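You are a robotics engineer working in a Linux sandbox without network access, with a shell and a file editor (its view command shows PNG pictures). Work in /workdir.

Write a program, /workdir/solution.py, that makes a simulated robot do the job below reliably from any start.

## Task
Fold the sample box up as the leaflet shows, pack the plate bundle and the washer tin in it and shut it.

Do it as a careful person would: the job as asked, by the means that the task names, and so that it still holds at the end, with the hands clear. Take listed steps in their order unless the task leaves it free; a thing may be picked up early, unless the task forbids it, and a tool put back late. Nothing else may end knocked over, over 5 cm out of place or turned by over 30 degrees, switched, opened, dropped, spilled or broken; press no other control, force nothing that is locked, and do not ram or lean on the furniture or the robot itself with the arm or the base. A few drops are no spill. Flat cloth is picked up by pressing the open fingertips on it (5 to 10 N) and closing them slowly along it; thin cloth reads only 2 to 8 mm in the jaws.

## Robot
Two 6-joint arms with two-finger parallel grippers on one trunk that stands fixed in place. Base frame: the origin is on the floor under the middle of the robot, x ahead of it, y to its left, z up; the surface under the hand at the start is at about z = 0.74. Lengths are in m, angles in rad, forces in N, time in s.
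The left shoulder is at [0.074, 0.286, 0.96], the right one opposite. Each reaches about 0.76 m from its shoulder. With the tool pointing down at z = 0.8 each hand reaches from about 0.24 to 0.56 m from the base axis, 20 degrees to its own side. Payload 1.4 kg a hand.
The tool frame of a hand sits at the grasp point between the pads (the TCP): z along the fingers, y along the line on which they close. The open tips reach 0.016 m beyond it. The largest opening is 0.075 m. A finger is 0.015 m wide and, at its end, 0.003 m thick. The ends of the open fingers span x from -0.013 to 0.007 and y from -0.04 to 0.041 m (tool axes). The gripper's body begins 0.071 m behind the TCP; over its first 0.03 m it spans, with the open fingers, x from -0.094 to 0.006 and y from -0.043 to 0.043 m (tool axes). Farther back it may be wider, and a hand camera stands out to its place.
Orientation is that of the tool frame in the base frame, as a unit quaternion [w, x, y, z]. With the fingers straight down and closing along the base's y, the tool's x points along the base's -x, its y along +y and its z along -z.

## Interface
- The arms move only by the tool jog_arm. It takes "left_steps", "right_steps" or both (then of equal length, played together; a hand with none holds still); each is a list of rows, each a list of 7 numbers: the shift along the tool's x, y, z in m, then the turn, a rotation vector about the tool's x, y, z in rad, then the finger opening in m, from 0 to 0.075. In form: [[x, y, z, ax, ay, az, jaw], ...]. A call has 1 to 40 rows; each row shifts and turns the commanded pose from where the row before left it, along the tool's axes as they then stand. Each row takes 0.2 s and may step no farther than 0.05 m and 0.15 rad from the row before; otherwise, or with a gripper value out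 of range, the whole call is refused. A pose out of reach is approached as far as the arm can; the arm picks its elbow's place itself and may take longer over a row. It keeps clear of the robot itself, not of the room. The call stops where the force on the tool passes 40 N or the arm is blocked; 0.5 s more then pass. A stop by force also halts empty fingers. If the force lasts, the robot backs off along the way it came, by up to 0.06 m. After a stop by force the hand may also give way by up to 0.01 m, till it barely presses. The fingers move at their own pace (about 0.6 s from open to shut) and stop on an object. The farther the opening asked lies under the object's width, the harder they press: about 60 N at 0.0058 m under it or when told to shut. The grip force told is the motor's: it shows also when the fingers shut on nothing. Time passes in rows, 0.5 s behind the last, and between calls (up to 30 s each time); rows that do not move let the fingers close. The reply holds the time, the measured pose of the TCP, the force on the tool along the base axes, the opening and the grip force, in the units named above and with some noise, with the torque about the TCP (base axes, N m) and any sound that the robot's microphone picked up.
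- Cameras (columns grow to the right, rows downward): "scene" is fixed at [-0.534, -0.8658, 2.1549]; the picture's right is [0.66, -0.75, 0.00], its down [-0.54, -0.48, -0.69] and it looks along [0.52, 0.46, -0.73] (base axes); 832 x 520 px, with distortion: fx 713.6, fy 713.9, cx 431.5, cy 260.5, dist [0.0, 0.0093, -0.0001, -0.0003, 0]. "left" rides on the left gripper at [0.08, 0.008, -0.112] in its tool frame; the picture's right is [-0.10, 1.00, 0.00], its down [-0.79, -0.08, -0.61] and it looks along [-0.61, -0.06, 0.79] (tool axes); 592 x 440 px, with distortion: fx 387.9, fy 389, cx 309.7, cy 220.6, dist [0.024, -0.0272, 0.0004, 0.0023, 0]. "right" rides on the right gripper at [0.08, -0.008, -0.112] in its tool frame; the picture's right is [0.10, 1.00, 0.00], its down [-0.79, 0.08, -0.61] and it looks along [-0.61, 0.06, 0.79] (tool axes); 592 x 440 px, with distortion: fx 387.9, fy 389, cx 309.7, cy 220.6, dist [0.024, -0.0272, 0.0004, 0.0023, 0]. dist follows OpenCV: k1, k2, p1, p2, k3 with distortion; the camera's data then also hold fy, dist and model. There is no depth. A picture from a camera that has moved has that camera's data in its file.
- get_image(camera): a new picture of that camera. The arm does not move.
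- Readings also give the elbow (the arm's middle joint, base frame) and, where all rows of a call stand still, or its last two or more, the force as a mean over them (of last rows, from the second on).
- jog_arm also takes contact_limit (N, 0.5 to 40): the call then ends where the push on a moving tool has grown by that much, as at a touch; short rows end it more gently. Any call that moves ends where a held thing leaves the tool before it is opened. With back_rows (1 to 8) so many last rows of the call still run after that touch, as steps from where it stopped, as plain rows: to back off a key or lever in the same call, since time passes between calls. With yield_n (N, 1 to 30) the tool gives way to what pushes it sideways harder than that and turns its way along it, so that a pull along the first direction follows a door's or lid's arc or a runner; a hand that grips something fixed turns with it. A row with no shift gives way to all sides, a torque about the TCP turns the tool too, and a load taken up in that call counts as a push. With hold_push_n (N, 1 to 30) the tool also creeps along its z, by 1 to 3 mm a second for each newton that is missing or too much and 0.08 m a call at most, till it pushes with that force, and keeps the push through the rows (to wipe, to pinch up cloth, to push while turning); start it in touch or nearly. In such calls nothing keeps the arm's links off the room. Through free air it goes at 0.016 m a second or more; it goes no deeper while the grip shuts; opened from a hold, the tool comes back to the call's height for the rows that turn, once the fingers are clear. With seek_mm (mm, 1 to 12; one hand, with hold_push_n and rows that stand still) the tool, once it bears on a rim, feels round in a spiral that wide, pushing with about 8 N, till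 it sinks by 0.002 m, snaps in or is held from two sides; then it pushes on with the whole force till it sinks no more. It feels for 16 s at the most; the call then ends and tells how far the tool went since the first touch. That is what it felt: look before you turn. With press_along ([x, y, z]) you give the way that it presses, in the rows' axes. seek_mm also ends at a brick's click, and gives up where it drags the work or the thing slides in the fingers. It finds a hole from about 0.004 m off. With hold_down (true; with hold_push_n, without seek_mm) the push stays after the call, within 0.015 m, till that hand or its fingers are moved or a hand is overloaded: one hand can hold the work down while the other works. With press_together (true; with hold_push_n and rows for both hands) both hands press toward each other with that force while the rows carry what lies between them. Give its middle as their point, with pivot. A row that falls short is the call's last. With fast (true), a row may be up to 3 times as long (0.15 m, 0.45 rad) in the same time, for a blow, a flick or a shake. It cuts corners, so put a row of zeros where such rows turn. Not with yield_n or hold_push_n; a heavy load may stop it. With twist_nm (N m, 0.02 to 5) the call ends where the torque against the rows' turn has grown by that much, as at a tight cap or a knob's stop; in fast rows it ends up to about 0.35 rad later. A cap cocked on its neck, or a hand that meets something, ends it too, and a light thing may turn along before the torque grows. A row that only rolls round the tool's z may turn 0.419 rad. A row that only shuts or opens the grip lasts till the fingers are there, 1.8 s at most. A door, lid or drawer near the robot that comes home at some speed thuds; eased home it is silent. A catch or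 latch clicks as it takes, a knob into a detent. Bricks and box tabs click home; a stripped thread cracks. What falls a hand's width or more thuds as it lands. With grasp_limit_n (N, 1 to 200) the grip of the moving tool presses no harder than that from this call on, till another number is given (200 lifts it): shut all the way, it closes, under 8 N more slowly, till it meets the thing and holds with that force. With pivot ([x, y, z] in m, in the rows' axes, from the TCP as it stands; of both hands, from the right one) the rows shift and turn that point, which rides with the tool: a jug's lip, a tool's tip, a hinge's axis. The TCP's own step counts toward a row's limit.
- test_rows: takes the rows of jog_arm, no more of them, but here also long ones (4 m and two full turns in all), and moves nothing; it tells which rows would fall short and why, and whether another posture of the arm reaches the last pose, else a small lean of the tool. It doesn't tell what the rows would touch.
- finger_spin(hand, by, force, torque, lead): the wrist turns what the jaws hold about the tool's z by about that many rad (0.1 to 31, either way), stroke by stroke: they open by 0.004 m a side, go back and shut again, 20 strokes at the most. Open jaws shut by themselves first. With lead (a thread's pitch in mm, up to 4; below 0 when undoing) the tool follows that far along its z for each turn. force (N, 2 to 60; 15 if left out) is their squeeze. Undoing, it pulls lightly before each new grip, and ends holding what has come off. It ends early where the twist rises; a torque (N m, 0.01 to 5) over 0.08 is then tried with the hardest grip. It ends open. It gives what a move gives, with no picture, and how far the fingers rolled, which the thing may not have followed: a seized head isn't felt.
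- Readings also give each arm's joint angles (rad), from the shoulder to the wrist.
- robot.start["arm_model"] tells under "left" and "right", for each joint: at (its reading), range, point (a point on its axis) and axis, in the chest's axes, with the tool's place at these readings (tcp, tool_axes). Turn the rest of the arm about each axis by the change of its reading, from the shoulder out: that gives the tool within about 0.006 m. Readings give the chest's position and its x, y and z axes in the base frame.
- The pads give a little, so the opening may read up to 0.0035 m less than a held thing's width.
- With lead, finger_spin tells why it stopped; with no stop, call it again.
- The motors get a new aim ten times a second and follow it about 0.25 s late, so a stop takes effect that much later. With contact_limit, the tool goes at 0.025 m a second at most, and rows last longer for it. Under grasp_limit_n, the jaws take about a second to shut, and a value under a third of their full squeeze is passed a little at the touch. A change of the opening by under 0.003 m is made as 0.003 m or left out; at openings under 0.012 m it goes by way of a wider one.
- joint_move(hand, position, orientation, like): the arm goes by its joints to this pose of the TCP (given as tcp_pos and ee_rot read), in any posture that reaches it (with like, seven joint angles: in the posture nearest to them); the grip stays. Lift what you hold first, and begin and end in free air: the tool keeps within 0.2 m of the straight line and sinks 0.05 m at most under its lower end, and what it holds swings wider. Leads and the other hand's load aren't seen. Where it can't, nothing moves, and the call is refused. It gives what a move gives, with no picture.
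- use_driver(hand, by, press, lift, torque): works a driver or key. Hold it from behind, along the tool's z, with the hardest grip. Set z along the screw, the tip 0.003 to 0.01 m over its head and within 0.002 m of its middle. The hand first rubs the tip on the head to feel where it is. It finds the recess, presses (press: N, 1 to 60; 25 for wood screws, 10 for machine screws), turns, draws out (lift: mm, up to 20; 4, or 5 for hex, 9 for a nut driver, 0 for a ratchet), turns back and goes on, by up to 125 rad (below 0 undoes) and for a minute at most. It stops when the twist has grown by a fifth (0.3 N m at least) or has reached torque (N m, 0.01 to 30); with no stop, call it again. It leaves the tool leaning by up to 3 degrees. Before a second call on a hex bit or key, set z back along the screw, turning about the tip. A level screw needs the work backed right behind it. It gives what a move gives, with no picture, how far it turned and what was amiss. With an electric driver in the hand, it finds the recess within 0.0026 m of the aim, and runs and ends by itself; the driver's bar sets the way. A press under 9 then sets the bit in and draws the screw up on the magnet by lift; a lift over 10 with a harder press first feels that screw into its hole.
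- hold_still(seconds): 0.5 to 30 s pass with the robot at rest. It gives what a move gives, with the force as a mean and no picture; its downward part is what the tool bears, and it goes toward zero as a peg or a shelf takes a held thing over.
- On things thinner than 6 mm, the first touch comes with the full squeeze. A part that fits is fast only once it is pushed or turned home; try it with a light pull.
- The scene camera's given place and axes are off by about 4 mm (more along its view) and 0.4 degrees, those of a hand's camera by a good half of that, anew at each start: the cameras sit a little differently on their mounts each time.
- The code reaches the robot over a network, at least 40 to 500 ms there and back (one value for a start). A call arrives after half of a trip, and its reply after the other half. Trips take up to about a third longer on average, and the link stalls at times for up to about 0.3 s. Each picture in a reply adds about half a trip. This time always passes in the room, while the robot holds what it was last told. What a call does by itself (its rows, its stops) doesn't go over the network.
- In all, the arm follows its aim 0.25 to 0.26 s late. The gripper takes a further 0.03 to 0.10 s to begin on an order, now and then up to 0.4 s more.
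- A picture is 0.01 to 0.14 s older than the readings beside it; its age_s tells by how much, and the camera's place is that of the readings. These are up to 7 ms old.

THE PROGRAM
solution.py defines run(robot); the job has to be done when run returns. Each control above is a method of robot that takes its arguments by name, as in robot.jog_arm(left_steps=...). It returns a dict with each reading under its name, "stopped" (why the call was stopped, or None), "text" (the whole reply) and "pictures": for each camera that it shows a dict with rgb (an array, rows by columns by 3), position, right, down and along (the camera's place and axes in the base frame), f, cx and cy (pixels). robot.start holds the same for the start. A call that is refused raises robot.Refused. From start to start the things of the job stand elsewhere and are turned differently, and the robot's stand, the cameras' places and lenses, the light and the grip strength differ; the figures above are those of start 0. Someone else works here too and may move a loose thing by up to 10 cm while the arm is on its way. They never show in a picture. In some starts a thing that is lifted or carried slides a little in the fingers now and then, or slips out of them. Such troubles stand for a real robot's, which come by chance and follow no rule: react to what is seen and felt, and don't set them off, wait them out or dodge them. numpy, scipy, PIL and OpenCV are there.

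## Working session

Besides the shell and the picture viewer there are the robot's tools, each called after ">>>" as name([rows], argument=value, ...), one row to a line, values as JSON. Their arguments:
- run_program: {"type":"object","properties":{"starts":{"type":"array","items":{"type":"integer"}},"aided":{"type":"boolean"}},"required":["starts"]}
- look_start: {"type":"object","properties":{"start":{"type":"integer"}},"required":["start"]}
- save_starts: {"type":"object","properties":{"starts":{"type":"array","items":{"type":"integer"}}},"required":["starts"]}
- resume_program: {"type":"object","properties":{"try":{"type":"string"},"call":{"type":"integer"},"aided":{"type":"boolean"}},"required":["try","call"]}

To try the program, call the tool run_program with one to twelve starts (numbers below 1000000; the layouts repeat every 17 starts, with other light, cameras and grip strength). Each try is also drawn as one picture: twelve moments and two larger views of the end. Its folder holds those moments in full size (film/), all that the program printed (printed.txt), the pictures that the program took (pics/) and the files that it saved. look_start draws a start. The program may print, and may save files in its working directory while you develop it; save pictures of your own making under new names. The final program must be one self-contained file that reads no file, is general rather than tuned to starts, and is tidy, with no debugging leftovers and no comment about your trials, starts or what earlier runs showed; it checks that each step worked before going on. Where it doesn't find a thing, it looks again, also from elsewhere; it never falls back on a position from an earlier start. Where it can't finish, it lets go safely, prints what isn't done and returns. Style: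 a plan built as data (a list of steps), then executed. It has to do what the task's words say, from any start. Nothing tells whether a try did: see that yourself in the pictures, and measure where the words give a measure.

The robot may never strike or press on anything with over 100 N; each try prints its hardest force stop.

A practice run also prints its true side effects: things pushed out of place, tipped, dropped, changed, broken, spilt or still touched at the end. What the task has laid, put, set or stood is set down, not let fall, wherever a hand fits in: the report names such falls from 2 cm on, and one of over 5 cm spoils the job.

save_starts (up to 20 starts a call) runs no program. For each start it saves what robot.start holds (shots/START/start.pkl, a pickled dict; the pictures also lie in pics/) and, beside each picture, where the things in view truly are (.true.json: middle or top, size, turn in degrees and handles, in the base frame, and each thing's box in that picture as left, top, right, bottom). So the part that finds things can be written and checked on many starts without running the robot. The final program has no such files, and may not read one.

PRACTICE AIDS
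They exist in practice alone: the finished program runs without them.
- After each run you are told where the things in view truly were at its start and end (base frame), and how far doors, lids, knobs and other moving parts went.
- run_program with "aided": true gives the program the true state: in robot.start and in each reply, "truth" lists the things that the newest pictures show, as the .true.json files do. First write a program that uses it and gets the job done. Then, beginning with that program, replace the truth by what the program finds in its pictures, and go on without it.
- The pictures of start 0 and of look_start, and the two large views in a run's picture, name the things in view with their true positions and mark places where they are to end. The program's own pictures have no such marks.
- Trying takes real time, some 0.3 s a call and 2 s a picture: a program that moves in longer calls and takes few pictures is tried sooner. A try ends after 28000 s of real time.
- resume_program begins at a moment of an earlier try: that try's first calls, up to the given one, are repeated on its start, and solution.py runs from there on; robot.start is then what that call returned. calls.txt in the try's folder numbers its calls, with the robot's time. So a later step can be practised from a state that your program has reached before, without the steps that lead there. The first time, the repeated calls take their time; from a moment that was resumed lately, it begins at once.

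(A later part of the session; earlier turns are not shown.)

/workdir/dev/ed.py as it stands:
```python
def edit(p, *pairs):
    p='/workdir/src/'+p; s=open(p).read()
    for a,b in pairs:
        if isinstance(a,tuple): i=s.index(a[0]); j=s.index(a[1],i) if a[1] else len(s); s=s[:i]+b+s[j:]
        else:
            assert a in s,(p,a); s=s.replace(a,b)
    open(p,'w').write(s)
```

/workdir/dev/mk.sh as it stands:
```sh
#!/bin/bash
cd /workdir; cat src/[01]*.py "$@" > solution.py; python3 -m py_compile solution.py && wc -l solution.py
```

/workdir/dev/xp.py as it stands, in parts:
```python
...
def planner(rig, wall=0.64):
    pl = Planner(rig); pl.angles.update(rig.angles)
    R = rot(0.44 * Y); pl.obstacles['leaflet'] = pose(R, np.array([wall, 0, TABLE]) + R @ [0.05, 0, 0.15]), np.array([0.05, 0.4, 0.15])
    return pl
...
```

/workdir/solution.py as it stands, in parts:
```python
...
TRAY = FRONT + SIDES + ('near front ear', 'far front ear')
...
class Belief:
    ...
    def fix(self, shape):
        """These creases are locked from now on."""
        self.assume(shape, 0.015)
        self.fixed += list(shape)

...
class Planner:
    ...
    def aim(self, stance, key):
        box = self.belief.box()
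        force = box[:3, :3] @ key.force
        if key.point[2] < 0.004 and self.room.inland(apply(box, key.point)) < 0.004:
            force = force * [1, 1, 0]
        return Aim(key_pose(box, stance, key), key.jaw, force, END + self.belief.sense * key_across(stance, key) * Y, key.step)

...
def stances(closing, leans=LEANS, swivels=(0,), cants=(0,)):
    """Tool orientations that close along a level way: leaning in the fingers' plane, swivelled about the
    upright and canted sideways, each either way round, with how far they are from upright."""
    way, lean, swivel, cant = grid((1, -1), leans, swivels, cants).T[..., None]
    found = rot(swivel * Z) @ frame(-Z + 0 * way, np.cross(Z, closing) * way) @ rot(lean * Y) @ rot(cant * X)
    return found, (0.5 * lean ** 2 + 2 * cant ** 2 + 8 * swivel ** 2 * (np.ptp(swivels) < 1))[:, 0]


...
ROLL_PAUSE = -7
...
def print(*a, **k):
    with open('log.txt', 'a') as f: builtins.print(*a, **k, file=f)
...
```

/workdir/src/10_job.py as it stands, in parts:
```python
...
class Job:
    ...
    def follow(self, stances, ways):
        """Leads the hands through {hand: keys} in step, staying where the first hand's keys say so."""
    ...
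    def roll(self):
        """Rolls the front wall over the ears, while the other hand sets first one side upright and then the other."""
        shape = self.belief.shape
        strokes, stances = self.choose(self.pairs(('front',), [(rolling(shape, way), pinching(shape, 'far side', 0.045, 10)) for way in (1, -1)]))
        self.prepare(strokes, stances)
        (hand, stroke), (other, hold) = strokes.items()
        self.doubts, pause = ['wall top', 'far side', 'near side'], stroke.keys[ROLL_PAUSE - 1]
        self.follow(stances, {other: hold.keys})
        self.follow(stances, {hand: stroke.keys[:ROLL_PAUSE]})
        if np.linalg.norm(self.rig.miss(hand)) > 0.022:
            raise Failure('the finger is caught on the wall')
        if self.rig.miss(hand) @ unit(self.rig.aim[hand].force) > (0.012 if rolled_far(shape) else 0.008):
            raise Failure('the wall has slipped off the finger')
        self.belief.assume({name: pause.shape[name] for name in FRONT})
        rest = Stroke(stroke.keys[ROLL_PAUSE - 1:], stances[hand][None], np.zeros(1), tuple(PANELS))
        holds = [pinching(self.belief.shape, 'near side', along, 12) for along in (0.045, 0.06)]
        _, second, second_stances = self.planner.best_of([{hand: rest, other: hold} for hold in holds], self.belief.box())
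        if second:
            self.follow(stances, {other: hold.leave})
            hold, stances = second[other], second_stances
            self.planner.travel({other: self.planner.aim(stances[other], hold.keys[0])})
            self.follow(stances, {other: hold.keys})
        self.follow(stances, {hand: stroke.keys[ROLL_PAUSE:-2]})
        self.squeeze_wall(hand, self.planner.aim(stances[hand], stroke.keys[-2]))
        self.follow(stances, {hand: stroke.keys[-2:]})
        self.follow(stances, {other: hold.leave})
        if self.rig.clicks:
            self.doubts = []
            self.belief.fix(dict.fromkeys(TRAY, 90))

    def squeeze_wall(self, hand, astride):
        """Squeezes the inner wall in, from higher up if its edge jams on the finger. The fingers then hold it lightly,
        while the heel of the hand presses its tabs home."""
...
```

```bash
cd /workdir; cat > /tmp/e.py <<'EOF'
from ed import edit
edit('10_job.py', ("""        self.follow(stances, {hand: stroke.keys[ROLL_PAUSE:-2]})
        self.squeeze_wall(hand, self.planner.aim(stances[hand], stroke.keys[-2]))
        self.follow(stances, {hand: stroke.keys[-2:]})
        self.follow(stances, {other: hold.leave})
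        if self.rig.clicks:
            self.doubts = []
            self.belief.fix(dict.fromkeys(TRAY, 90))
""", """        try:
            self.follow(stances, {hand: stroke.keys[ROLL_PAUSE:-2]})
            self.squeeze_wall(hand, self.planner.aim(stances[hand], stroke.keys[-2]))
            self.follow(stances, {hand: stroke.keys[-2:]})
            self.follow(stances, {other: hold.leave})
        finally:
            if self.rig.clicks:
                self.doubts = []
                self.belief.fix(dict.fromkeys(TRAY, 90))
"""))
EOF
cd dev; PYTHONPATH=$PYTHONPATH:. python3 /tmp/e.py; cd ..; dev/mk.sh; cp solution.py dev/final_151.py; python3 -m pyflakes solution.py 2>&1 | head; sed -n 1,40p solution.py; grep -n -E "open\(|pickle|savez|imwrite|truth|start ?[0-9]|trial|debug|TODO" solution.py; grep -n "print(" solution.py; awk 'length>150' solution.py | wc -l; grep -n "#" solution.py | cut -c1-150
```

```text
2364 solution.py
python3.13: No module named pyflakes
"""Folds the sample box up, packs the plate bundle and the washer tin in it and shuts it.

The job is a list of steps (make_plan). A step is made of strokes: keys in the box's frame, for which a planner chooses
the hands and their stances. The hands' cameras fit a model of the card to their pictures, to find the box and the
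angle of each crease, to learn the arms' errors, and to check each step before the next.
"""
import re
from collections import namedtuple
from contextlib import suppress
from copy import deepcopy
from itertools import product

import cv2
import numpy as np
from scipy.ndimage import distance_transform_edt, map_coordinates
from scipy.spatial.transform import Rotation

X, Y, Z = np.eye(3)
NONE = np.zeros(3)
TABLE = 0.74


class Failure(Exception):
    """A step did not work."""


# ---------------------------------------------------------------- poses

def unit(v):
    v = np.asarray(v, float)
    return v / (np.linalg.norm(v, axis=-1, keepdims=True) + 1e-12)


def rot(v):
    """Rotation matrices of rotation vectors."""
    v = np.asarray(v, float)
    a = np.linalg.norm(v, axis=-1)[..., None, None] + 1e-12
    K = np.zeros(v.shape[:-1] + (3, 3))
    K[..., 2, 1], K[..., 0, 2], K[..., 1, 0] = v[..., 0], v[..., 1], v[..., 2]
    K = (K - np.swapaxes(K, -1, -2)) / a
1344:    def likeliest(self, trial, guesses):
1345:        """Tries each guess from the present belief. Gives what the trial gave for the best one, and the belief that it left."""
1348:            outcomes.append((*trial(guess), deepcopy(vars(self.belief))))
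1354:        def trial(guess):
1363:        score, state = self.likeliest(trial, sorted(guesses, key=lambda guess: -guess[0])[:6])
2285:                print('%s: %s' % (step.title, failure))
2364:    print('Not done: ' + '; '.join(step.title for step in left_undone) if left_undone else 'The box is folded, packed and shut.')
6
27:# ---------------------------------------------------------------- poses
97:# ---------------------------------------------------------------- the arms' kinematics
159:# ---------------------------------------------------------------- the robot's shape, as balls (x, y, z, radius)
216:# ---------------------------------------------------------------- the box
217:# Its frame has the origin in the middle of the base, y toward the lid and x toward the robot.
332:# ---------------------------------------------------------------- what is known about the arms, the cameras and the box
461:# ---------------------------------------------------------------- pictures
570:# ---------------------------------------------------------------- seeing the fingers
602:# ---------------------------------------------------------------- seeing the box
731:# ---------------------------------------------------------------- seeing the things to pack
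778:# ---------------------------------------------------------------- moving the arms
937:# ---------------------------------------------------------------- the table and what stands on it
1021:# ---------------------------------------------------------------- choosing how to hold the hands, and how to get there
1223:# ---------------------------------------------------------------- looking
1224:# Views are given as for the left hand: the way from the thing to the camera, the distance, and the tool's lean and cant.
1468:# ---------------------------------------------------------------- strokes
1469:# A crease holds about 0.2 N m and springs back to six tenths of how far it was bent, so each is overfolded and held.
1470:# No finger gets under a flat panel, so each is first cracked: held down while the rest of the blank is tipped up.
1813:# ---------------------------------------------------------------- the work
1845:    # ---- strokes
1903:    # ---- where the box lies
1982:    # ---- folding
2117:    # ---- the things to pack
2235:    # ---- carrying a plan out
2290:# ---------------------------------------------------------------- the plan
```

```bash
cd /workdir; python3 - <<'EOF'
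import ast,re,collections
src=open('solution.py').read(); t=ast.parse(src)
defs=[]
for n in ast.walk(t):
    if isinstance(n,(ast.FunctionDef,ast.ClassDef)): defs.append(n.name)
for n in t.body:
    if isinstance(n,ast.Assign):
        for x in ast.walk(n.targets[0]):
            if isinstance(x,ast.Name): defs.append(x.id)
    if isinstance(n,(ast.Import,ast.ImportFrom)):
        defs+= [a.asname or a.name for a in n.names]
print([d for d in set(defs) if len(re.findall(r'\b'+d+r'\b',src))<2])
EOF
awk 'length>150{print NR": "length}' solution.py
```

```text
['run']
744: 153
757: 154
1414: 151
1528: 165
1594: 164
1758: 158
```

>>> run_program(starts=[350,351,352,353,354,355,356,357,358,359,360,361])

```text
start 350: the program ran to its end; ended at 1072 s after 366 calls; force stops 0; side effects: none; picture: runs/151_start350/film.png
truly, at the start (base frame, m): sample box middle [0.502, 0.142, 0.741], turned 145.0 degrees; plate bundle middle [0.371, -0.331, 0.748], turned 156.0 degrees; sample box inside top [0.501, 0.141, 0.743], turned 145.0 degrees; folded work shirt middle [0.489, 0.546, 0.769], turned -89.0 degrees; sample box right front ear middle [0.47, 0.296, 0.741], turned to -0.0 degrees (shut 90.0, open 0.0); folded work shirt middle [0.506, 0.551, 0.749], turned -91.0 degrees; ear defenders middle [0.1, -0.85, 1.001], turned 170.0 degrees; sample box right side middle [0.408, 0.208, 0.741], turned to -0.0 degrees (shut 90.0, open 0.0); sample box right back ear middle [0.346, 0.12, 0.741], turned to 0.0 degrees (shut 90.0, open 0.0); safety goggles middle [-0.1, -0.75, 0.997], turned -170.0 degrees; sample box front wall middle [0.565, 0.232, 0.741], turned to -0.0 degrees (shut 90.0, open 0.0); sample box wall top middle [0.582, 0.257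, 0.741], turned to -0.0 degrees (shut 90.0, open 0.0); sample box inner wall middle [0.6, 0.282, 0.741], turned to -0.0 degrees (shut 90.0, open 0.0); top tool cabinet drawer middle [-0.1, -0.717, 0.872], slid to 0.0 (shut 0.0, open 0.375)
truly, at the end (base frame, m): sample box middle [0.395, 0.094, 0.741], turned 178.0 degrees; folded work shirt middle [0.489, 0.546, 0.769], turned -89.0 degrees; folded work shirt middle [0.506, 0.551, 0.749], turned -91.0 degrees; sample box wall top middle [0.398, 0.172, 0.797], turned to 89.6 degrees (shut 90.0, open 0.0); sample box right front ear middle [0.341, 0.174, 0.769], turned to 89.6 degrees (shut 90.0, open 0.0); sample box front wall middle [0.398, 0.176, 0.769], turned to 89.5 degrees (shut 90.0, open 0.0); ear defenders middle [0.1, -0.85, 1.001], turned 170.0 degrees; sample box lid flap middle [0.397, 0.164, 0.767], turned to 85.2 degrees (shut 90.0, open 0.0)
truly, parts that move: sample box right front ear turns from 90 (shut) to 0 (open) degrees: -0 at the start, -10.4 to 153.5 on the way, 89.6 at the end; sample box right side turns from 90 (shut) to 0 (open) degrees: -0 at the start, -0 to 139.8 on the way, 90.3 at the end; sample box right back ear turns from 90 (shut) to 0 (open) degrees: 0 at the start, -10.4 to 155.7 on the way, 89.5 at the end; sample box front wall turns from 90 (shut) to 0 (open) degrees: -0 at the start, -0.1 to 90.6 on the way, 89.5 at the end; sample box wall top turns from 90 (shut) to 0 (open) degrees: -0 at the start, -0 to 97.5 on the way, 89.6 at the end; sample box inner wall turns from 90 (shut) to 0 (open) degrees: -0 at the start, -0 to 108.8 on the way, 89.7 at the end; top tool cabinet drawer slides from 0 (shut) to 375 (open) mm: 0 at the start, 0 to 0 on the way,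 0 at the end; sample box lid flap turns from 90 (shut) to 0 (open) degrees: 0 at the start, 0 to 122.4 on the way, 85.2 at the end
The box is folded, packed and shut.

start 351: the program ran to its end; ended at 1282 s after 462 calls; force stops 0; side effects: none; picture: runs/151_start351/film.png
truly, at the start (base frame, m): sample box middle [0.434, 0.087, 0.741], turned -180.0 degrees; plate bundle middle [0.375, -0.301, 0.748], turned -54.0 degrees; sample box inside top [0.434, 0.085, 0.743], turned -180.0 degrees; washer tin middle [0.567, -0.323, 0.748], turned -119.0 degrees; sample box right side middle [0.32, 0.087, 0.741], turned to -0.0 degrees (shut 90.0, open 0.0); sample box right back ear middle [0.32, -0.021, 0.741], turned to 0.0 degrees (shut 90.0, open 0.0); sample box right front ear middle [0.32, 0.194, 0.741], turned to -0.0 degrees (shut 90.0, open 0.0); sample box back wall middle [0.434, -0.022, 0.741], turned to -0.0 degrees (shut 90.0, open 0.0); sample box front wall middle [0.434, 0.196, 0.741], turned to -0.0 degrees (shut 90.0, open 0.0); sample box wall top middle [0.434, 0.227, 0.741], turned to -0.0 degrees (shut 90.0, open 0.0); sample box inner wall middle [0.434, 0.257, 0.741], turned to -0.0 degrees (shut 90.0, open 0.0); sample box right lid wing middle [0.331, -0.13, 0.741], turned to 0.0 degrees (shut 90.0, open 0.0); sample box left side middle [0.548, 0.087, 0.741], turned to -0.0 degrees (shut 90.0, open 0.0); sample box lid middle [0.435, -0.126, 0.741], turned to 0.0 degrees (shut 90.0, open 0.0); sample box left back ear middle [0.548, -0.02, 0.741], turned to 0.0 degrees (shut 90.0, open 0.0); sample box left front ear middle [0.548, 0.195, 0.741], turned to -0.0 degrees (shut 90.0, open 0.0)
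truly, at the end (base frame, m): folded work shirt middle [0.49, 0.546, 0.769], turned -89.0 degrees; folded work shirt middle [0.507, 0.551, 0.749], turned -91.0 degrees; sample box wall top middle [0.386, 0.167, 0.797], turned to 86.8 degrees (shut 90.0, open 0.0); sample box front wall middle [0.386, 0.17, 0.769], turned to 89.5 degrees (shut 90.0, open 0.0); sample box inner wall middle [0.386, 0.163, 0.77], turned to 92.4 degrees (shut 90.0, open 0.0)
truly, parts that move: sample box right side turns from 90 (shut) to 0 (open) degrees: -0 at the start, -0 to 140.3 on the way, 90.8 at the end; sample box right back ear turns from 90 (shut) to 0 (open) degrees: 0 at the start, -11.4 to 172 on the way, 89.5 at the end; sample box right front ear turns from 90 (shut) to 0 (open) degrees: -0 at the start, -11.5 to 146.2 on the way, 89.6 at the end; sample box back wall turns from 90 (shut) to 0 (open) degrees: -0 at the start, -4.1 to 90.5 on the way, 87.9 at the end; sample box front wall turns from 90 (shut) to 0 (open) degrees: -0 at the start, -0.1 to 90.8 on the way, 89.5 at the end; sample box wall top turns from 90 (shut) to 0 (open) degrees: -0 at the start, -0 to 97.5 on the way, 86.8 at the end; sample box inner wall turns from 90 (shut) to 0 (open) degrees: -0 at the start, -0 to 109.6 on the way, 92.4 at the end; sample box right lid wing turns from 90 (shut) to 0 (open) degrees: 0 at the start, 0 to 172 on the way, 102.2 at the end
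stand the second side up: the box is not where it was
turn the near back ear in: the box is not where it was
turn the near back ear in: the box is not where it was
turn the near back ear in: the box is not where it was
crack the front wall: the box is not where it was
crack the front wall: the box is not where it was
crack the front wall: the box is not where it was
roll the front wall over: an arm was stopped: out of reach
set the tray down: the box is not where it was
The box is folded, packed and shut.

start 352: the program ran to its end; ended at 1150 s after 345 calls; force stops 0; side effects: none; picture: runs/151_start352/film.png
truly, at the start (base frame, m): sample box middle [0.48, 0.096, 0.741], turned 176.0 degrees; plate bundle middle [0.396, -0.318, 0.748], turned -71.0 degrees; sample box inside top [0.48, 0.095, 0.743], turned 176.0 degrees; washer tin middle [0.573, -0.367, 0.748], turned -72.0 degrees; folded work shirt middle [0.49, 0.496, 0.769], turned -89.0 degrees; folded work shirt middle [0.507, 0.501, 0.749], turned -91.0 degrees; sample box right front ear middle [0.373, 0.211, 0.741], turned to -0.0 degrees (shut 90.0, open 0.0); sample box inner wall middle [0.491, 0.267, 0.741], turned to -0.0 degrees (shut 90.0, open 0.0); sample box wall top middle [0.489, 0.236, 0.741], turned to -0.0 degrees (shut 90.0, open 0.0); ear defenders middle [0.1, -0.9, 1.001], turned 170.0 degrees; sample box front wall middle [0.487, 0.205, 0.741], turned to -0.0 degrees (shut 90.0, open 0.0); sample box right side middle [0.366, 0.103, 0.741], turned to -0.0 degrees (shut 90.0, open 0.0); safety goggles middle [-0.1, -0.8, 0.997], turned -170.0 degrees; top tool cabinet drawer middle [-0.1, -0.767, 0.872], slid to 0.0 (shut 0.0, open 0.375);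 sample box left front ear middle [0.6, 0.197, 0.741], turned to -0.0 degrees (shut 90.0, open 0.0)
truly, at the end (base frame, m): sample box middle [0.39, 0.114, 0.741], turned -179.0 degrees; folded work shirt middle [0.49, 0.496, 0.769], turned -89.0 degrees; folded work shirt middle [0.507, 0.501, 0.749], turned -91.0 degrees; sample box wall top middle [0.389, 0.192, 0.797], turned to 90.2 degrees (shut 90.0, open 0.0); sample box front wall middle [0.388, 0.196, 0.769], turned to 89.5 degrees (shut 90.0, open 0.0); sample box lid middle [0.391, 0.107, 0.793], turned to 94.6 degrees (shut 90.0, open 0.0); sample box right side middle [0.304, 0.112, 0.769], turned to 90.1 degrees (shut 90.0, open 0.0)
truly, parts that move: sample box right front ear turns from 90 (shut) to 0 (open) degrees: -0 at the start, -12.7 to 155.3 on the way, 89.6 at the end; sample box inner wall turns from 90 (shut) to 0 (open) degrees: -0 at the start, -0 to 108.3 on the way, 89.1 at the end; sample box wall top turns from 90 (shut) to 0 (open) degrees: -0 at the start, -0 to 97 on the way, 90.2 at the end; sample box front wall turns from 90 (shut) to 0 (open) degrees: -0 at the start, -0.1 to 90.6 on the way, 89.5 at the end; sample box right side turns from 90 (shut) to 0 (open) degrees: -0 at the start, -0.1 to 140.8 on the way, 90.1 at the end; top tool cabinet drawer slides from 0 (shut) to 375 (open) mm: 0 at the start, 0 to 0 on the way, 0 at the end; sample box left front ear turns from 90 (shut) to 0 (open) degrees: -0 at the start, -13.6 to 154.2 on the way, 89.6 at the end; sample box right back ear turns from 90 (shut) to 0 (open) degrees: 0 at the start, -12.7 to 157.7 on the way, 89.5 at the end
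The box is folded, packed and shut.

start 353: the program ran to its end; ended at 1267 s after 388 calls; force stops 0; side effects: none; picture: runs/151_start353/film.png
truly, at the start (base frame, m): sample box middle [0.513, 0.202, 0.741], turned 162.0 degrees; plate bundle middle [0.499, -0.233, 0.748], turned 55.0 degrees; sample box inside top [0.512, 0.2, 0.743], turned 162.0 degrees; washer tin middle [0.631, -0.16, 0.748], turned -94.0 degrees; ear defenders middle [0.15, -0.75, 1.001], turned 170.0 degrees; folded work shirt middle [0.54, 0.646, 0.769], turned -89.0 degrees; sample box right front ear middle [0.437, 0.339, 0.741], turned to -0.0 degrees (shut 90.0, open 0.0); folded work shirt middle [0.557, 0.651, 0.749], turned -91.0 degrees; sample box inner wall middle [0.565, 0.364, 0.741], turned to -0.0 degrees (shut 90.0, open 0.0); sample box right side middle [0.404, 0.237, 0.741], turned to -0.0 degrees (shut 90.0, open 0.0); sample box wall top middle [0.556, 0.335, 0.741], turned to -0.0 degrees (shut 90.0, open 0.0); sample box front wall middle [0.546, 0.306, 0.741], turned to -0.0 degrees (shut 90.0, open 0.0); top tool cabinet drawer middle [-0.05, -0.617, 0.872], slid to 0.0 (shut 0.0, open 0.375); safety goggles middle [-0.05, -0.65, 0.997], turned -170.0 degrees; second tool cabinet drawer middle [-0.05, -0.617, 0.779], slid to 0.0 (shut 0.0, open 0.375)
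truly, at the end (base frame, m): sample box middle [0.437, 0.107, 0.741], turned -178.0 degrees; ear defenders middle [0.15, -0.75, 1.001], turned 170.0 degrees; folded work shirt middle [0.54, 0.646, 0.769], turned -89.0 degrees; sample box wall top middle [0.435, 0.185, 0.797], turned to 88.6 degrees (shut 90.0, open 0.0); sample box front wall middle [0.435, 0.189, 0.769], turned to 89.5 degrees (shut 90.0, open 0.0); sample box lid flap middle [0.435, 0.177, 0.767], turned to 85.4 degrees (shut 90.0, open 0.0); safety goggles middle [-0.05, -0.65, 0.997], turned -170.0 degrees; top tool cabinet drawer middle [-0.05, -0.617, 0.872], slid to 0.0 (shut 0.0, open 0.375)
truly, parts that move: sample box right front ear turns from 90 (shut) to 0 (open) degrees: -0 at the start, -9.4 to 156.5 on the way, 89.6 at the end; sample box inner wall turns from 90 (shut) to 0 (open) degrees: -0 at the start, -0 to 109.3 on the way, 90.7 at the end; sample box right side turns from 90 (shut) to 0 (open) degrees: -0 at the start, -0.1 to 140.8 on the way, 90 at the end; sample box wall top turns from 90 (shut) to 0 (open) degrees: -0 at the start, -0 to 97.5 on the way, 88.6 at the end; sample box front wall turns from 90 (shut) to 0 (open) degrees: -0 at the start, -0.2 to 90.8 on the way, 89.5 at the end; top tool cabinet drawer slides from 0 (shut) to 375 (open) mm: 0 at the start, 0 to 0 on the way, 0 at the end; second tool cabinet drawer slides from 0 (shut) to 375 (open) mm: 0 at the start, 0 to 0 on the way, 0 at the end; sample box right back ear turns from 90 (shut) to 0 (open) degrees: 0 at the start, -9.6 to 156.6 on the way, 89.5 at the end
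The box is folded, packed and shut.

start 354: the program ran to its end; ended at 1208 s after 393 calls; force stops 0; side effects: none; picture: runs/151_start354/film.png
truly, at the start (base frame, m): sample box middle [0.487, 0.222, 0.741], turned 161.0 degrees; plate bundle middle [0.425, -0.236, 0.748], turned 11.0 degrees; sample box inside top [0.487, 0.221, 0.743], turned 161.0 degrees; washer tin middle [0.516, -0.221, 0.748], turned -92.0 degrees; sample box right back ear middle [0.345, 0.157, 0.741], turned to 0.0 degrees (shut 90.0, open 0.0); sample box right side middle [0.379, 0.259, 0.741], turned to -0.0 degrees (shut 90.0, open 0.0); sample box back wall middle [0.453, 0.119, 0.741], turned to -0.0 degrees (shut 90.0, open 0.0); sample box right lid wing middle [0.32, 0.05, 0.741], turned to 0.0 degrees (shut 90.0, open 0.0); sample box lid middle [0.419, 0.02, 0.741], turned to 0.0 degrees (shut 90.0, open 0.0); sample box right front ear middle [0.413, 0.361, 0.741], turned to -0.0 degrees (shut 90.0, open 0.0); sample box left back ear middle [0.561, 0.084, 0.741], turned to 0.0 degrees (shut 90.0, open 0.0); sample box front wall middle [0.522, 0.326, 0.741], turned to -0.0 degrees (shut 90.0, open 0.0); sample box left side middle [0.596, 0.186, 0.741], turned to -0.0 degrees (shut 90.0, open 0.0); sample box left lid wing middle [0.516, -0.016, 0.741], turned to 0.0 degrees (shut 90.0, open 0.0); sample box lid flap middle [0.388, -0.074, 0.741], turned to 0.0 degrees (shut 90.0, open 0.0); sample box wall top middle [0.532, 0.355, 0.741], turned to -0.0 degrees (shut 90.0, open 0.0)
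truly, at the end (base frame, m): folded work shirt middle [0.489, 0.596, 0.769], turned -89.0 degrees; ear defenders middle [0.1, -0.8, 1.001], turned 170.0 degrees; sample box wall top middle [0.391, 0.178, 0.797], turned to 90.4 degrees (shut 90.0, open 0.0); sample box front wall middle [0.391, 0.181, 0.769], turned to 89.5 degrees (shut 90.0, open 0.0)
truly, parts that move: sample box right back ear turns from 90 (shut) to 0 (open) degrees: 0 at the start, -9.9 to 157.3 on the way, 89.5 at the end; sample box right side turns from 90 (shut) to 0 (open) degrees: -0 at the start, -0.1 to 139.5 on the way, 89.7 at the end; sample box back wall turns from 90 (shut) to 0 (open) degrees: -0 at the start, -2.7 to 90.4 on the way, 87.9 at the end; sample box right lid wing turns from 90 (shut) to 0 (open) degrees: 0 at the start, 0 to 170.9 on the way, 101.4 at the end; sample box lid turns from 90 (shut) to 0 (open) degrees: 0 at the start, -1.2 to 94.6 on the way, 94.6 at the end; sample box right front ear turns from 90 (shut) to 0 (open) degrees: -0 at the start, -9.9 to 153.7 on the way, 89.6 at the end; sample box left back ear turns from 90 (shut) to 0 (open) degrees: 0 at the start, -11.8 to 151.3 on the way, 89.5 at the end; sample box front wall turns from 90 (shut) to 0 (open) degrees: -0 at the start, -0.1 to 90.6 on the way, 89.5 at the end
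move the washer tin aside: the fingers missed the washer tin
The box is folded, packed and shut.

start 355: the program ran to its end; ended at 1694 s after 572 calls; force stops 0; side effects: none; picture: runs/151_start355/film.png
truly, at the start (base frame, m): sample box middle [0.326, 0.072, 0.741], turned -3.0 degrees; plate bundle middle [0.261, -0.228, 0.748], turned -57.0 degrees; sample box inside top [0.326, 0.074, 0.743], turned -3.0 degrees; washer tin middle [0.406, -0.211, 0.748], turned -77.0 degrees; sample box inner wall middle [0.316, -0.098, 0.741], turned to 0.0 degrees (shut 90.0, open 0.0); sample box back wall middle [0.332, 0.181, 0.741], turned to -0.0 degrees (shut 90.0, open 0.0); sample box left side middle [0.212, 0.079, 0.741], turned to -0.0 degrees (shut 90.0, open 0.0); sample box right side middle [0.44, 0.065, 0.741], turned to -0.0 degrees (shut 90.0, open 0.0); sample box front wall middle [0.32, -0.037, 0.741], turned to -0.0 degrees (shut 90.0, open 0.0); sample box wall top middle [0.318, -0.068, 0.741], turned to -0.0 degrees (shut 90.0, open 0.0); sample box left back ear middle [0.218, 0.186, 0.741], turned to 0.0 degrees (shut 90.0, open 0.0); sample box right back ear middle [0.446, 0.173, 0.741], turned to 0.0 degrees (shut 90.0, open 0.0); sample box left front ear middle [0.206, -0.029, 0.741], turned to -0.0 degrees (shut 90.0, open 0.0); sample box right front ear middle [0.433, -0.042, 0.741], turned to -0.0 degrees (shut 90.0, open 0.0); folding leaflet middle [0.588, 0.147, 0.873], turned -96.0 degrees; sample box lid middle [0.338, 0.285, 0.741], turned to 0.0 degrees (shut 90.0, open 0.0)
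truly, at the end (base frame, m): sample box middle [0.327, -0.075, 0.741], turned 4.0 degrees; folded work shirt middle [0.34, 0.646, 0.769], turned -89.0 degrees; sample box wall top middle [0.332, -0.153, 0.797], turned to 85.4 degrees (shut 90.0, open 0.0); sample box front wall middle [0.333, -0.157, 0.769], turned to 89.5 degrees (shut 90.0, open 0.0); sample box inner wall middle [0.332, -0.15, 0.77], turned to 93.8 degrees (shut 90.0, open 0.0); ear defenders middle [-0.05, -0.75, 1.001], turned 170.0 degrees
truly, parts that move: sample box inner wall turns from 90 (shut) to 0 (open) degrees: 0 at the start, 0 to 107.9 on the way, 93.8 at the end; sample box back wall turns from 90 (shut) to 0 (open) degrees: -0 at the start, -2.6 to 90.4 on the way, 87.9 at the end; sample box left side turns from 90 (shut) to 0 (open) degrees: -0 at the start, -0 to 144.3 on the way, 89.7 at the end; sample box right side turns from 90 (shut) to 0 (open) degrees: -0 at the start, -1.1 to 145.1 on the way, 91.2 at the end; sample box front wall turns from 90 (shut) to 0 (open) degrees: -0 at the start, -0.1 to 90.6 on the way, 89.5 at the end; sample box wall top turns from 90 (shut) to 0 (open) degrees: -0 at the start, -0 to 96.5 on the way, 85.4 at the end; sample box left back ear turns from 90 (shut) to 0 (open) degrees: 0 at the start, -16.9 to 157.4 on the way, 89.5 at the end; sample box right back ear turns from 90 (shut) to 0 (open) degrees: 0 at the start, -19.8 to 155 on the way, 89.5 at the end
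crack the first side: an arm was stopped: out of reach
stand the first side up: an arm was stopped: out of reach
fold the near wing in: the box is not to be made out
The box is folded, packed and shut.

start 356: the program ran to its end; ended at 1166 s after 387 calls; force stops 0; side effects: none; picture: runs/151_start356/film.png
truly, at the start (base frame, m): sample box middle [0.391, 0.214, 0.741], turned 158.0 degrees; plate bundle middle [0.325, -0.231, 0.748], turned 177.0 degrees; sample box inside top [0.391, 0.212, 0.743], turned 158.0 degrees; washer tin middle [0.478, -0.208, 0.748], turned -114.0 degrees; sample box right back ear middle [0.246, 0.157, 0.741], turned to 0.0 degrees (shut 90.0, open 0.0); sample box back wall middle [0.351, 0.113, 0.741], turned to -0.0 degrees (shut 90.0, open 0.0); sample box right side middle [0.286, 0.257, 0.741], turned to -0.0 degrees (shut 90.0, open 0.0); sample box right lid wing middle [0.215, 0.052, 0.741], turned to 0.0 degrees (shut 90.0, open 0.0); sample box lid middle [0.312, 0.016, 0.741], turned to -0.0 degrees (shut 90.0, open 0.0); sample box left back ear middle [0.457, 0.072, 0.741], turned to 0.0 degrees (shut 90.0, open 0.0); sample box left side middle [0.497, 0.171, 0.741], turned to -0.0 degrees (shut 90.0, open 0.0); sample box right front ear middle [0.326, 0.356, 0.741], turned to -0.0 degrees (shut 90.0, open 0.0); sample box left lid wing middle [0.406, -0.026, 0.741], turned to 0.0 degrees (shut 90.0, open 0.0); sample box front wall middle [0.432, 0.315, 0.741], turned to -0.0 degrees (shut 90.0, open 0.0); sample box lid flap middle [0.275, -0.076, 0.741], turned to 0.0 degrees (shut 90.0, open 0.0); sample box wall top middle [0.444, 0.344, 0.741], turned to -0.0 degrees (shut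 90.0, open 0.0)
truly, at the end (base frame, m): folded work shirt middle [0.44, 0.596, 0.769], turned -89.0 degrees; sample box wall top middle [0.396, 0.178, 0.797], turned to 89.0 degrees (shut 90.0, open 0.0); sample box front wall middle [0.396, 0.182, 0.769], turned to 89.5 degrees (shut 90.0, open 0.0); ear defenders middle [0.05, -0.8, 1.001], turned 170.0 degrees
truly, parts that move: sample box right back ear turns from 90 (shut) to 0 (open) degrees: 0 at the start, -10.4 to 154.5 on the way, 89.5 at the end; sample box back wall turns from 90 (shut) to 0 (open) degrees: -0 at the start, -0.5 to 90.4 on the way, 87.9 at the end; sample box right side turns from 90 (shut) to 0 (open) degrees: -0 at the start, -0.2 to 139.7 on the way, 90.1 at the end; sample box right lid wing turns from 90 (shut) to 0 (open) degrees: 0 at the start, 0 to 169.1 on the way, 100.4 at the end; sample box lid turns from 90 (shut) to 0 (open) degrees: -0 at the start, -2.6 to 94.6 on the way, 94.6 at the end; sample box left back ear turns from 90 (shut) to 0 (open) degrees: 0 at the start, -11.6 to 154.7 on the way, 89.6 at the end; sample box left side turns from 90 (shut) to 0 (open) degrees: -0 at the start, -0 to 141.7 on the way, 89.7 at the end; sample box right front ear turns from 90 (shut) to 0 (open) degrees: -0 at the start, -10.4 to 156.8 on the way, 89.6 at the end
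The box is folded, packed and shut.

start 357: the program ran to its end; ended at 1098 s after 354 calls; force stops 0; side effects: none; picture: runs/151_start357/film.png
truly, at the start (base frame, m): sample box middle [0.324, 0.105, 0.741], turned -174.0 degrees; plate bundle middle [0.347, -0.306, 0.748], turned -33.0 degrees; sample box inside top [0.325, 0.103, 0.743], turned -174.0 degrees; washer tin middle [0.473, -0.294, 0.748], turned -116.0 degrees; sample box back wall middle [0.337, -0.003, 0.741], turned to -0.0 degrees (shut 90.0, open 0.0); sample box right side middle [0.211, 0.092, 0.741], turned to -0.0 degrees (shut 90.0, open 0.0); sample box left side middle [0.438, 0.118, 0.741], turned to -0.0 degrees (shut 90.0, open 0.0); sample box right back ear middle [0.223, -0.015, 0.741], turned to 0.0 degrees (shut 90.0, open 0.0); sample box left back ear middle [0.45, 0.011, 0.741], turned to 0.0 degrees (shut 90.0, open 0.0); sample box front wall middle [0.312, 0.214, 0.741], turned to -0.0 degrees (shut 90.0, open 0.0); sample box lid middle [0.348, -0.107, 0.741], turned to 0.0 degrees (shut 90.0, open 0.0); sample box wall top middle [0.309, 0.244, 0.741], turned to -0.0 degrees (shut 90.0, open 0.0); sample box right front ear middle [0.199, 0.199, 0.741], turned to -0.0 degrees (shut 90.0, open 0.0); sample box left front ear middle [0.426, 0.225, 0.741], turned to -0.0 degrees (shut 90.0, open 0.0); sample box right lid wing middle [0.246, -0.122, 0.741], turned to 0.0 degrees (shut 90.0, open 0.0); sample box inner wall middle [0.305, 0.275, 0.741], turned to 0.0 degrees (shut 90.0, open 0.0)
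truly, at the end (base frame, m): sample box middle [0.383, 0.13, 0.741], turned -179.0 degrees; folded work shirt middle [0.39, 0.546, 0.769], turned -89.0 degrees; sample box wall top middle [0.381, 0.208, 0.797], turned to 88.5 degrees (shut 90.0, open 0.0); sample box front wall middle [0.38, 0.211, 0.769], turned to 89.5 degrees (shut 90.0, open 0.0); sample box lid middle [0.383, 0.123, 0.793], turned to 94.5 degrees (shut 90.0, open 0.0); sample box right side middle [0.296, 0.127, 0.769], turned to 89.7 degrees (shut 90.0, open 0.0)
truly, parts that move: sample box back wall turns from 90 (shut) to 0 (open) degrees: -0 at the start, -1.7 to 90.4 on the way, 87.9 at the end; sample box right side turns from 90 (shut) to 0 (open) degrees: -0 at the start, -0.2 to 141.7 on the way, 89.7 at the end; sample box left side turns from 90 (shut) to 0 (open) degrees: -0 at the start, -0.1 to 141.6 on the way, 89.7 at the end; sample box right back ear turns from 90 (shut) to 0 (open) degrees: 0 at the start, -14.4 to 156 on the way, 89.6 at the end; sample box left back ear turns from 90 (shut) to 0 (open) degrees: 0 at the start, -11.2 to 152.4 on the way, 89.7 at the end; sample box front wall turns from 90 (shut) to 0 (open) degrees: -0 at the start, -0.1 to 90.5 on the way, 89.5 at the end; sample box lid turns from 90 (shut) to 0 (open) degrees: 0 at the start, -1.2 to 94.5 on the way, 94.5 at the end; sample box wall top turns from 90 (shut) to 0 (open) degrees: -0 at the start, -0 to 97.5 on the way, 88.5 at the end
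pack the washer tin: the fingers missed the washer tin
The box is folded, packed and shut.

start 358: the program ran to its end; ended at 1066 s after 352 calls; force stops 0; side effects: none; picture: runs/151_start358/film.png
truly, at the start (base frame, m): sample box middle [0.411, 0.174, 0.741], turned 177.0 degrees; plate bundle middle [0.301, -0.339, 0.748], turned 134.0 degrees; sample box inside top [0.411, 0.172, 0.743], turned 177.0 degrees; washer tin middle [0.417, -0.276, 0.748], turned -96.0 degrees; sample box lid flap middle [0.396, -0.138, 0.741], turned to 0.0 degrees (shut 90.0, open 0.0); sample box right lid wing middle [0.298, -0.038, 0.741], turned to 0.0 degrees (shut 90.0, open 0.0); folded work shirt middle [0.39, 0.546, 0.769], turned -89.0 degrees; sample box lid middle [0.401, -0.039, 0.741], turned to 0.0 degrees (shut 90.0, open 0.0); folded work shirt middle [0.407, 0.551, 0.749], turned -91.0 degrees; sample box right front ear middle [0.302, 0.287, 0.741], turned to -0.0 degrees (shut 90.0, open 0.0); sample box inner wall middle [0.418, 0.345, 0.741], turned to -0.0 degrees (shut 90.0, open 0.0); sample box right back ear middle [0.292, 0.072, 0.741], turned to 0.0 degrees (shut 90.0, open 0.0); sample box wall top middle [0.417, 0.314, 0.741], turned to -0.0 degrees (shut 90.0, open 0.0); sample box left lid wing middle [0.504, -0.047, 0.741], turned to 0.0 degrees (shut 90.0, open 0.0); sample box back wall middle [0.406, 0.065, 0.741], turned to -0.0 degrees (shut 90.0, open 0.0); sample box front wall middle [0.416, 0.283, 0.741], turned to -0.0 degrees (shut 90.0, open 0.0)
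truly, at the end (base frame, m): folded work shirt middle [0.39, 0.546, 0.769], turned -89.0 degrees; folded work shirt middle [0.407, 0.551, 0.749], turned -91.0 degrees; sample box wall top middle [0.412, 0.176, 0.797], turned to 89.3 degrees (shut 90.0, open 0.0); sample box front wall middle [0.412, 0.18, 0.769], turned to 89.5 degrees (shut 90.0, open 0.0); sample box inner wall middle [0.412, 0.173, 0.769], turned to 89.9 degrees (shut 90.0, open 0.0)
truly, parts that move: sample box lid flap turns from 90 (shut) to 0 (open) degrees: 0 at the start, 0 to 112.4 on the way, 85.2 at the end; sample box right lid wing turns from 90 (shut) to 0 (open) degrees: 0 at the start, 0 to 167.6 on the way, 99.4 at the end; sample box lid turns from 90 (shut) to 0 (open) degrees: 0 at the start, -1.3 to 94.6 on the way, 94.6 at the end; sample box right front ear turns from 90 (shut) to 0 (open) degrees: -0 at the start, -7.5 to 153 on the way, 89.6 at the end; sample box inner wall turns from 90 (shut) to 0 (open) degrees: -0 at the start, -0 to 108.9 on the way, 89.9 at the end; sample box right back ear turns from 90 (shut) to 0 (open) degrees: 0 at the start, -7.5 to 156.5 on the way, 89.5 at the end; sample box wall top turns from 90 (shut) to 0 (open) degrees: -0 at the start, -0 to 97.4 on the way, 89.3 at the end; sample box left lid wing turns from 90 (shut) to 0 (open) degrees: 0 at the start, -0.1 to 172 on the way, 101.9 at the end
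The box is folded, packed and shut.

start 359: the program ran to its end; ended at 1163 s after 370 calls; force stops 0; side effects: none; picture: runs/151_start359/film.png
truly, at the start (base frame, m): sample box middle [0.455, 0.213, 0.741], turned -158.0 degrees; plate bundle middle [0.398, -0.156, 0.748], turned -54.0 degrees; sample box inside top [0.456, 0.211, 0.743], turned -158.0 degrees; washer tin middle [0.525, -0.202, 0.748], turned -101.0 degrees; sample box right front ear middle [0.309, 0.271, 0.741], turned to -0.0 degrees (shut 90.0, open 0.0); sample box right side middle [0.349, 0.171, 0.741], turned to -0.0 degrees (shut 90.0, open 0.0); sample box front wall middle [0.415, 0.315, 0.741], turned to -0.0 degrees (shut 90.0, open 0.0); sample box wall top middle [0.403, 0.343, 0.741], turned to -0.0 degrees (shut 90.0, open 0.0); sample box inner wall middle [0.392, 0.372, 0.741], turned to -0.0 degrees (shut 90.0, open 0.0); sample box right back ear middle [0.389, 0.071, 0.741], turned to 0.0 degrees (shut 90.0, open 0.0); sample box back wall middle [0.495, 0.111, 0.741], turned to -0.0 degrees (shut 90.0, open 0.0); sample box left front ear middle [0.521, 0.355, 0.741], turned to -0.0 degrees (shut 90.0, open 0.0); sample box left side middle [0.561, 0.255, 0.741], turned to -0.0 degrees (shut 90.0, open 0.0); sample box right lid wing middle [0.439, -0.026, 0.741], turned to 0.0 degrees (shut 90.0, open 0.0); sample box left back ear middle [0.601, 0.155, 0.741], turned to 0.0 degrees (shut 90.0, open 0.0); sample box lid middle [0.534, 0.015, 0.741], turned to 0.0 degrees (shut 90.0, open 0.0)
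truly, at the end (base frame, m): folded work shirt middle [0.489, 0.646, 0.769], turned -89.0 degrees; folded work shirt middle [0.506, 0.651, 0.749], turned -91.0 degrees; sample box wall top middle [0.387, 0.176, 0.797], turned to 89.7 degrees (shut 90.0, open 0.0); sample box front wall middle [0.387, 0.179, 0.769], turned to 89.5 degrees (shut 90.0, open 0.0); sample box inner wall middle [0.387, 0.172, 0.769], turned to 89.5 degrees (shut 90.0, open 0.0)
truly, parts that move: sample box right front ear turns from 90 (shut) to 0 (open) degrees: -0 at the start, -7.1 to 156.9 on the way, 89.6 at the end; sample box right side turns from 90 (shut) to 0 (open) degrees: -0 at the start, -0 to 139.7 on the way, 89.8 at the end; sample box front wall turns from 90 (shut) to 0 (open) degrees: -0 at the start, -0.1 to 90.7 on the way, 89.5 at the end; sample box wall top turns from 90 (shut) to 0 (open) degrees: -0 at the start, -0 to 96.5 on the way, 89.7 at the end; sample box inner wall turns from 90 (shut) to 0 (open) degrees: -0 at the start, -0 to 106.9 on the way, 89.5 at the end; sample box right back ear turns from 90 (shut) to 0 (open) degrees: 0 at the start, -7.3 to 151.8 on the way, 89.5 at the end; sample box back wall turns from 90 (shut) to 0 (open) degrees: -0 at the start, -1.9 to 90.4 on the way, 87.9 at the end; sample box left front ear turns from 90 (shut) to 0 (open) degrees: -0 at the start, -13.8 to 154.4 on the way, 89.6 at the end
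The box is folded, packed and shut.

start 360: the program ran to its end; ended at 1050 s after 354 calls; force stops 0; side effects: none; picture: runs/151_start360/film.png
truly, at the start (base frame, m): sample box middle [0.407, -0.065, 0.741], turned 42.0 degrees; plate bundle middle [0.365, -0.323, 0.748], turned 16.0 degrees; sample box inside top [0.406, -0.063, 0.743], turned 42.0 degrees; washer tin middle [0.517, -0.332, 0.748], turned -102.0 degrees; folded work shirt middle [0.44, 0.496, 0.769], turned -89.0 degrees; folded work shirt middle [0.457, 0.501, 0.749], turned -91.0 degrees; sample box left front ear middle [0.396, -0.221, 0.741], turned to -0.0 degrees (shut 90.0, open 0.0); sample box right lid wing middle [0.337, 0.165, 0.741], turned to 0.0 degrees (shut 90.0, open 0.0); sample box left side middle [0.323, -0.142, 0.741], turned to 0.0 degrees (shut 90.0, open 0.0); sample box lid flap middle [0.196, 0.166, 0.741], turned to 0.0 degrees (shut 90.0, open 0.0); sample box lid middle [0.263, 0.093, 0.741], turned to -0.0 degrees (shut 90.0, open 0.0); sample box front wall middle [0.481, -0.145, 0.741], turned to -0.0 degrees (shut 90.0, open 0.0); sample box wall top middle [0.502, -0.168, 0.741], turned to -0.0 degrees (shut 90.0, open 0.0); sample box inner wall middle [0.522, -0.19, 0.741], turned to 0.0 degrees (shut 90.0, open 0.0); sample box left back ear middle [0.25, -0.062, 0.741], turned to 0.0 degrees (shut 90.0, open 0.0); sample box right back ear middle [0.419, 0.092, 0.741], turned to 0.0 degrees (shut 90.0, open 0.0)
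truly, at the end (base frame, m): sample box middle [0.417, -0.093, 0.741], turned 2.0 degrees; folded work shirt middle [0.44, 0.496, 0.769], turned -89.0 degrees; folded work shirt middle [0.457, 0.501, 0.749], turned -91.0 degrees; sample box wall top middle [0.419, -0.171, 0.797], turned to 89.9 degrees (shut 90.0, open 0.0); sample box front wall middle [0.419, -0.174, 0.769], turned to 89.5 degrees (shut 90.0, open 0.0); sample box inner wall middle [0.419, -0.167, 0.769], turned to 89.3 degrees (shut 90.0, open 0.0)
truly, parts that move: sample box left front ear turns from 90 (shut) to 0 (open) degrees: -0 at the start, -8.8 to 156.8 on the way, 89.6 at the end; sample box right lid wing turns from 90 (shut) to 0 (open) degrees: 0 at the start, 0 to 172 on the way, 102.2 at the end; sample box left side turns from 90 (shut) to 0 (open) degrees: 0 at the start, 0 to 139 on the way, 89.9 at the end; sample box lid flap turns from 90 (shut) to 0 (open) degrees: 0 at the start, -0.1 to 112.6 on the way, 85.2 at the end; sample box lid turns from 90 (shut) to 0 (open) degrees: -0 at the start, -1.1 to 94.5 on the way, 94.5 at the end; sample box front wall turns from 90 (shut) to 0 (open) degrees: -0 at the start, -0.1 to 90.5 on the way, 89.5 at the end; sample box wall top turns from 90 (shut) to 0 (open) degrees: -0 at the start, -0 to 97.2 on the way, 89.9 at the end; sample box inner wall turns from 90 (shut) to 0 (open) degrees: 0 at the start, 0 to 109.1 on the way, 89.3 at the end
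The box is folded, packed and shut.

start 361: the program ran to its end; ended at 1055 s after 356 calls; force stops 0; side effects: none; picture: runs/151_start361/film.png
truly, at the start (base frame, m): sample box middle [0.444, 0.135, 0.741], turned 153.0 degrees; plate bundle middle [0.378, -0.208, 0.748], turned 41.0 degrees; sample box inside top [0.444, 0.134, 0.743], turned 153.0 degrees; washer tin middle [0.493, -0.244, 0.748], turned -82.0 degrees; sample box right back ear middle [0.294, 0.091, 0.741], turned to 0.0 degrees (shut 90.0, open 0.0); sample box back wall middle [0.395, 0.038, 0.741], turned to -0.0 degrees (shut 90.0, open 0.0); sample box right side middle [0.342, 0.187, 0.741], turned to -0.0 degrees (shut 90.0, open 0.0); sample box right lid wing middle [0.255, -0.011, 0.741], turned to 0.0 degrees (shut 90.0, open 0.0); sample box lid middle [0.348, -0.055, 0.741], turned to -0.0 degrees (shut 90.0, open 0.0); sample box lid flap middle [0.304, -0.144, 0.741], turned to 0.0 degrees (shut 90.0, open 0.0); sample box left back ear middle [0.498, -0.012, 0.741], turned to 0.0 degrees (shut 90.0, open 0.0); sample box right front ear middle [0.391, 0.283, 0.741], turned to -0.0 degrees (shut 90.0, open 0.0); sample box left lid wing middle [0.439, -0.104, 0.741], turned to 0.0 degrees (shut 90.0, open 0.0); sample box left side middle [0.546, 0.084, 0.741], turned to -0.0 degrees (shut 90.0, open 0.0); sample box front wall middle [0.493, 0.233, 0.741], turned to -0.0 degrees (shut 90.0, open 0.0); sample box wall top middle [0.507, 0.261, 0.741], turned to -0.0 degrees (shut 90.0, open 0.0)
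truly, at the end (base frame, m): sample box wall top middle [0.386, 0.165, 0.797], turned to 89.7 degrees (shut 90.0, open 0.0); sample box front wall middle [0.386, 0.169, 0.769], turned to 89.5 degrees (shut 90.0, open 0.0)
truly, parts that move: sample box right back ear turns from 90 (shut) to 0 (open) degrees: 0 at the start, -6.3 to 151.3 on the way, 89.5 at the end; sample box back wall turns from 90 (shut) to 0 (open) degrees: -0 at the start, -2.9 to 90.4 on the way, 87.9 at the end; sample box right side turns from 90 (shut) to 0 (open) degrees: -0 at the start, -0.1 to 138.8 on the way, 89.8 at the end; sample box right lid wing turns from 90 (shut) to 0 (open) degrees: 0 at the start, 0 to 172 on the way, 102.2 at the end; sample box lid turns from 90 (shut) to 0 (open) degrees: -0 at the start, -1.3 to 94.5 on the way, 94.5 at the end; sample box lid flap turns from 90 (shut) to 0 (open) degrees: 0 at the start, 0 to 117.3 on the way, 85.2 at the end; sample box left back ear turns from 90 (shut) to 0 (open) degrees: 0 at the start, -13.9 to 149.7 on the way, 89.6 at the end; sample box right front ear turns from 90 (shut) to 0 (open) degrees: -0 at the start, -6.1 to 152.6 on the way, 89.6 at the end
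The box is folded, packed and shut.
```

```bash
cd /workdir; cat dev/ends.py; ls runs/151_start351 runs/151_start351/film; ls runs/151_start351/pics | tail -12; python3 dev/ends.py $(cd runs; ls -d 151_start*); cmp solution.py dev/final_151.py && echo same
```

```text
import sys, cv2, numpy as np
ims=[]
for r in sys.argv[1:]:
    im=cv2.imread(f'/workdir/runs/{r}/film.png')[600:1000,:640].copy(); cv2.putText(im,r,(5,20),0,0.7,(0,255,255),2); ims.append(cv2.resize(im,(480,300),interpolation=cv2.INTER_AREA))
c=min(4,len(ims)); ims+=[ims[0]*0]*(-len(ims)%c); cv2.imwrite('/workdir/v/m.png',np.vstack([np.hstack(ims[i:i+c]) for i in range(0,len(ims),c)]))
runs/151_start351:
calls.txt
film
film.png
pics
printed.txt
solution.py

runs/151_start351/film:
00_0s.png
01_48s.png
02_85s.png
03_139s.png
04_203s.png
05_288s.png
06_410s.png
07_581s.png
08_811s.png
09_961s.png
10_1127s.png
11_1282s.png
508_right.json
508_right.png
509_left.json
509_left.png
513_right.json
513_right.png
514_left.json
514_left.png
516_right.json
516_right.png
517_left.json
517_left.png
same
```

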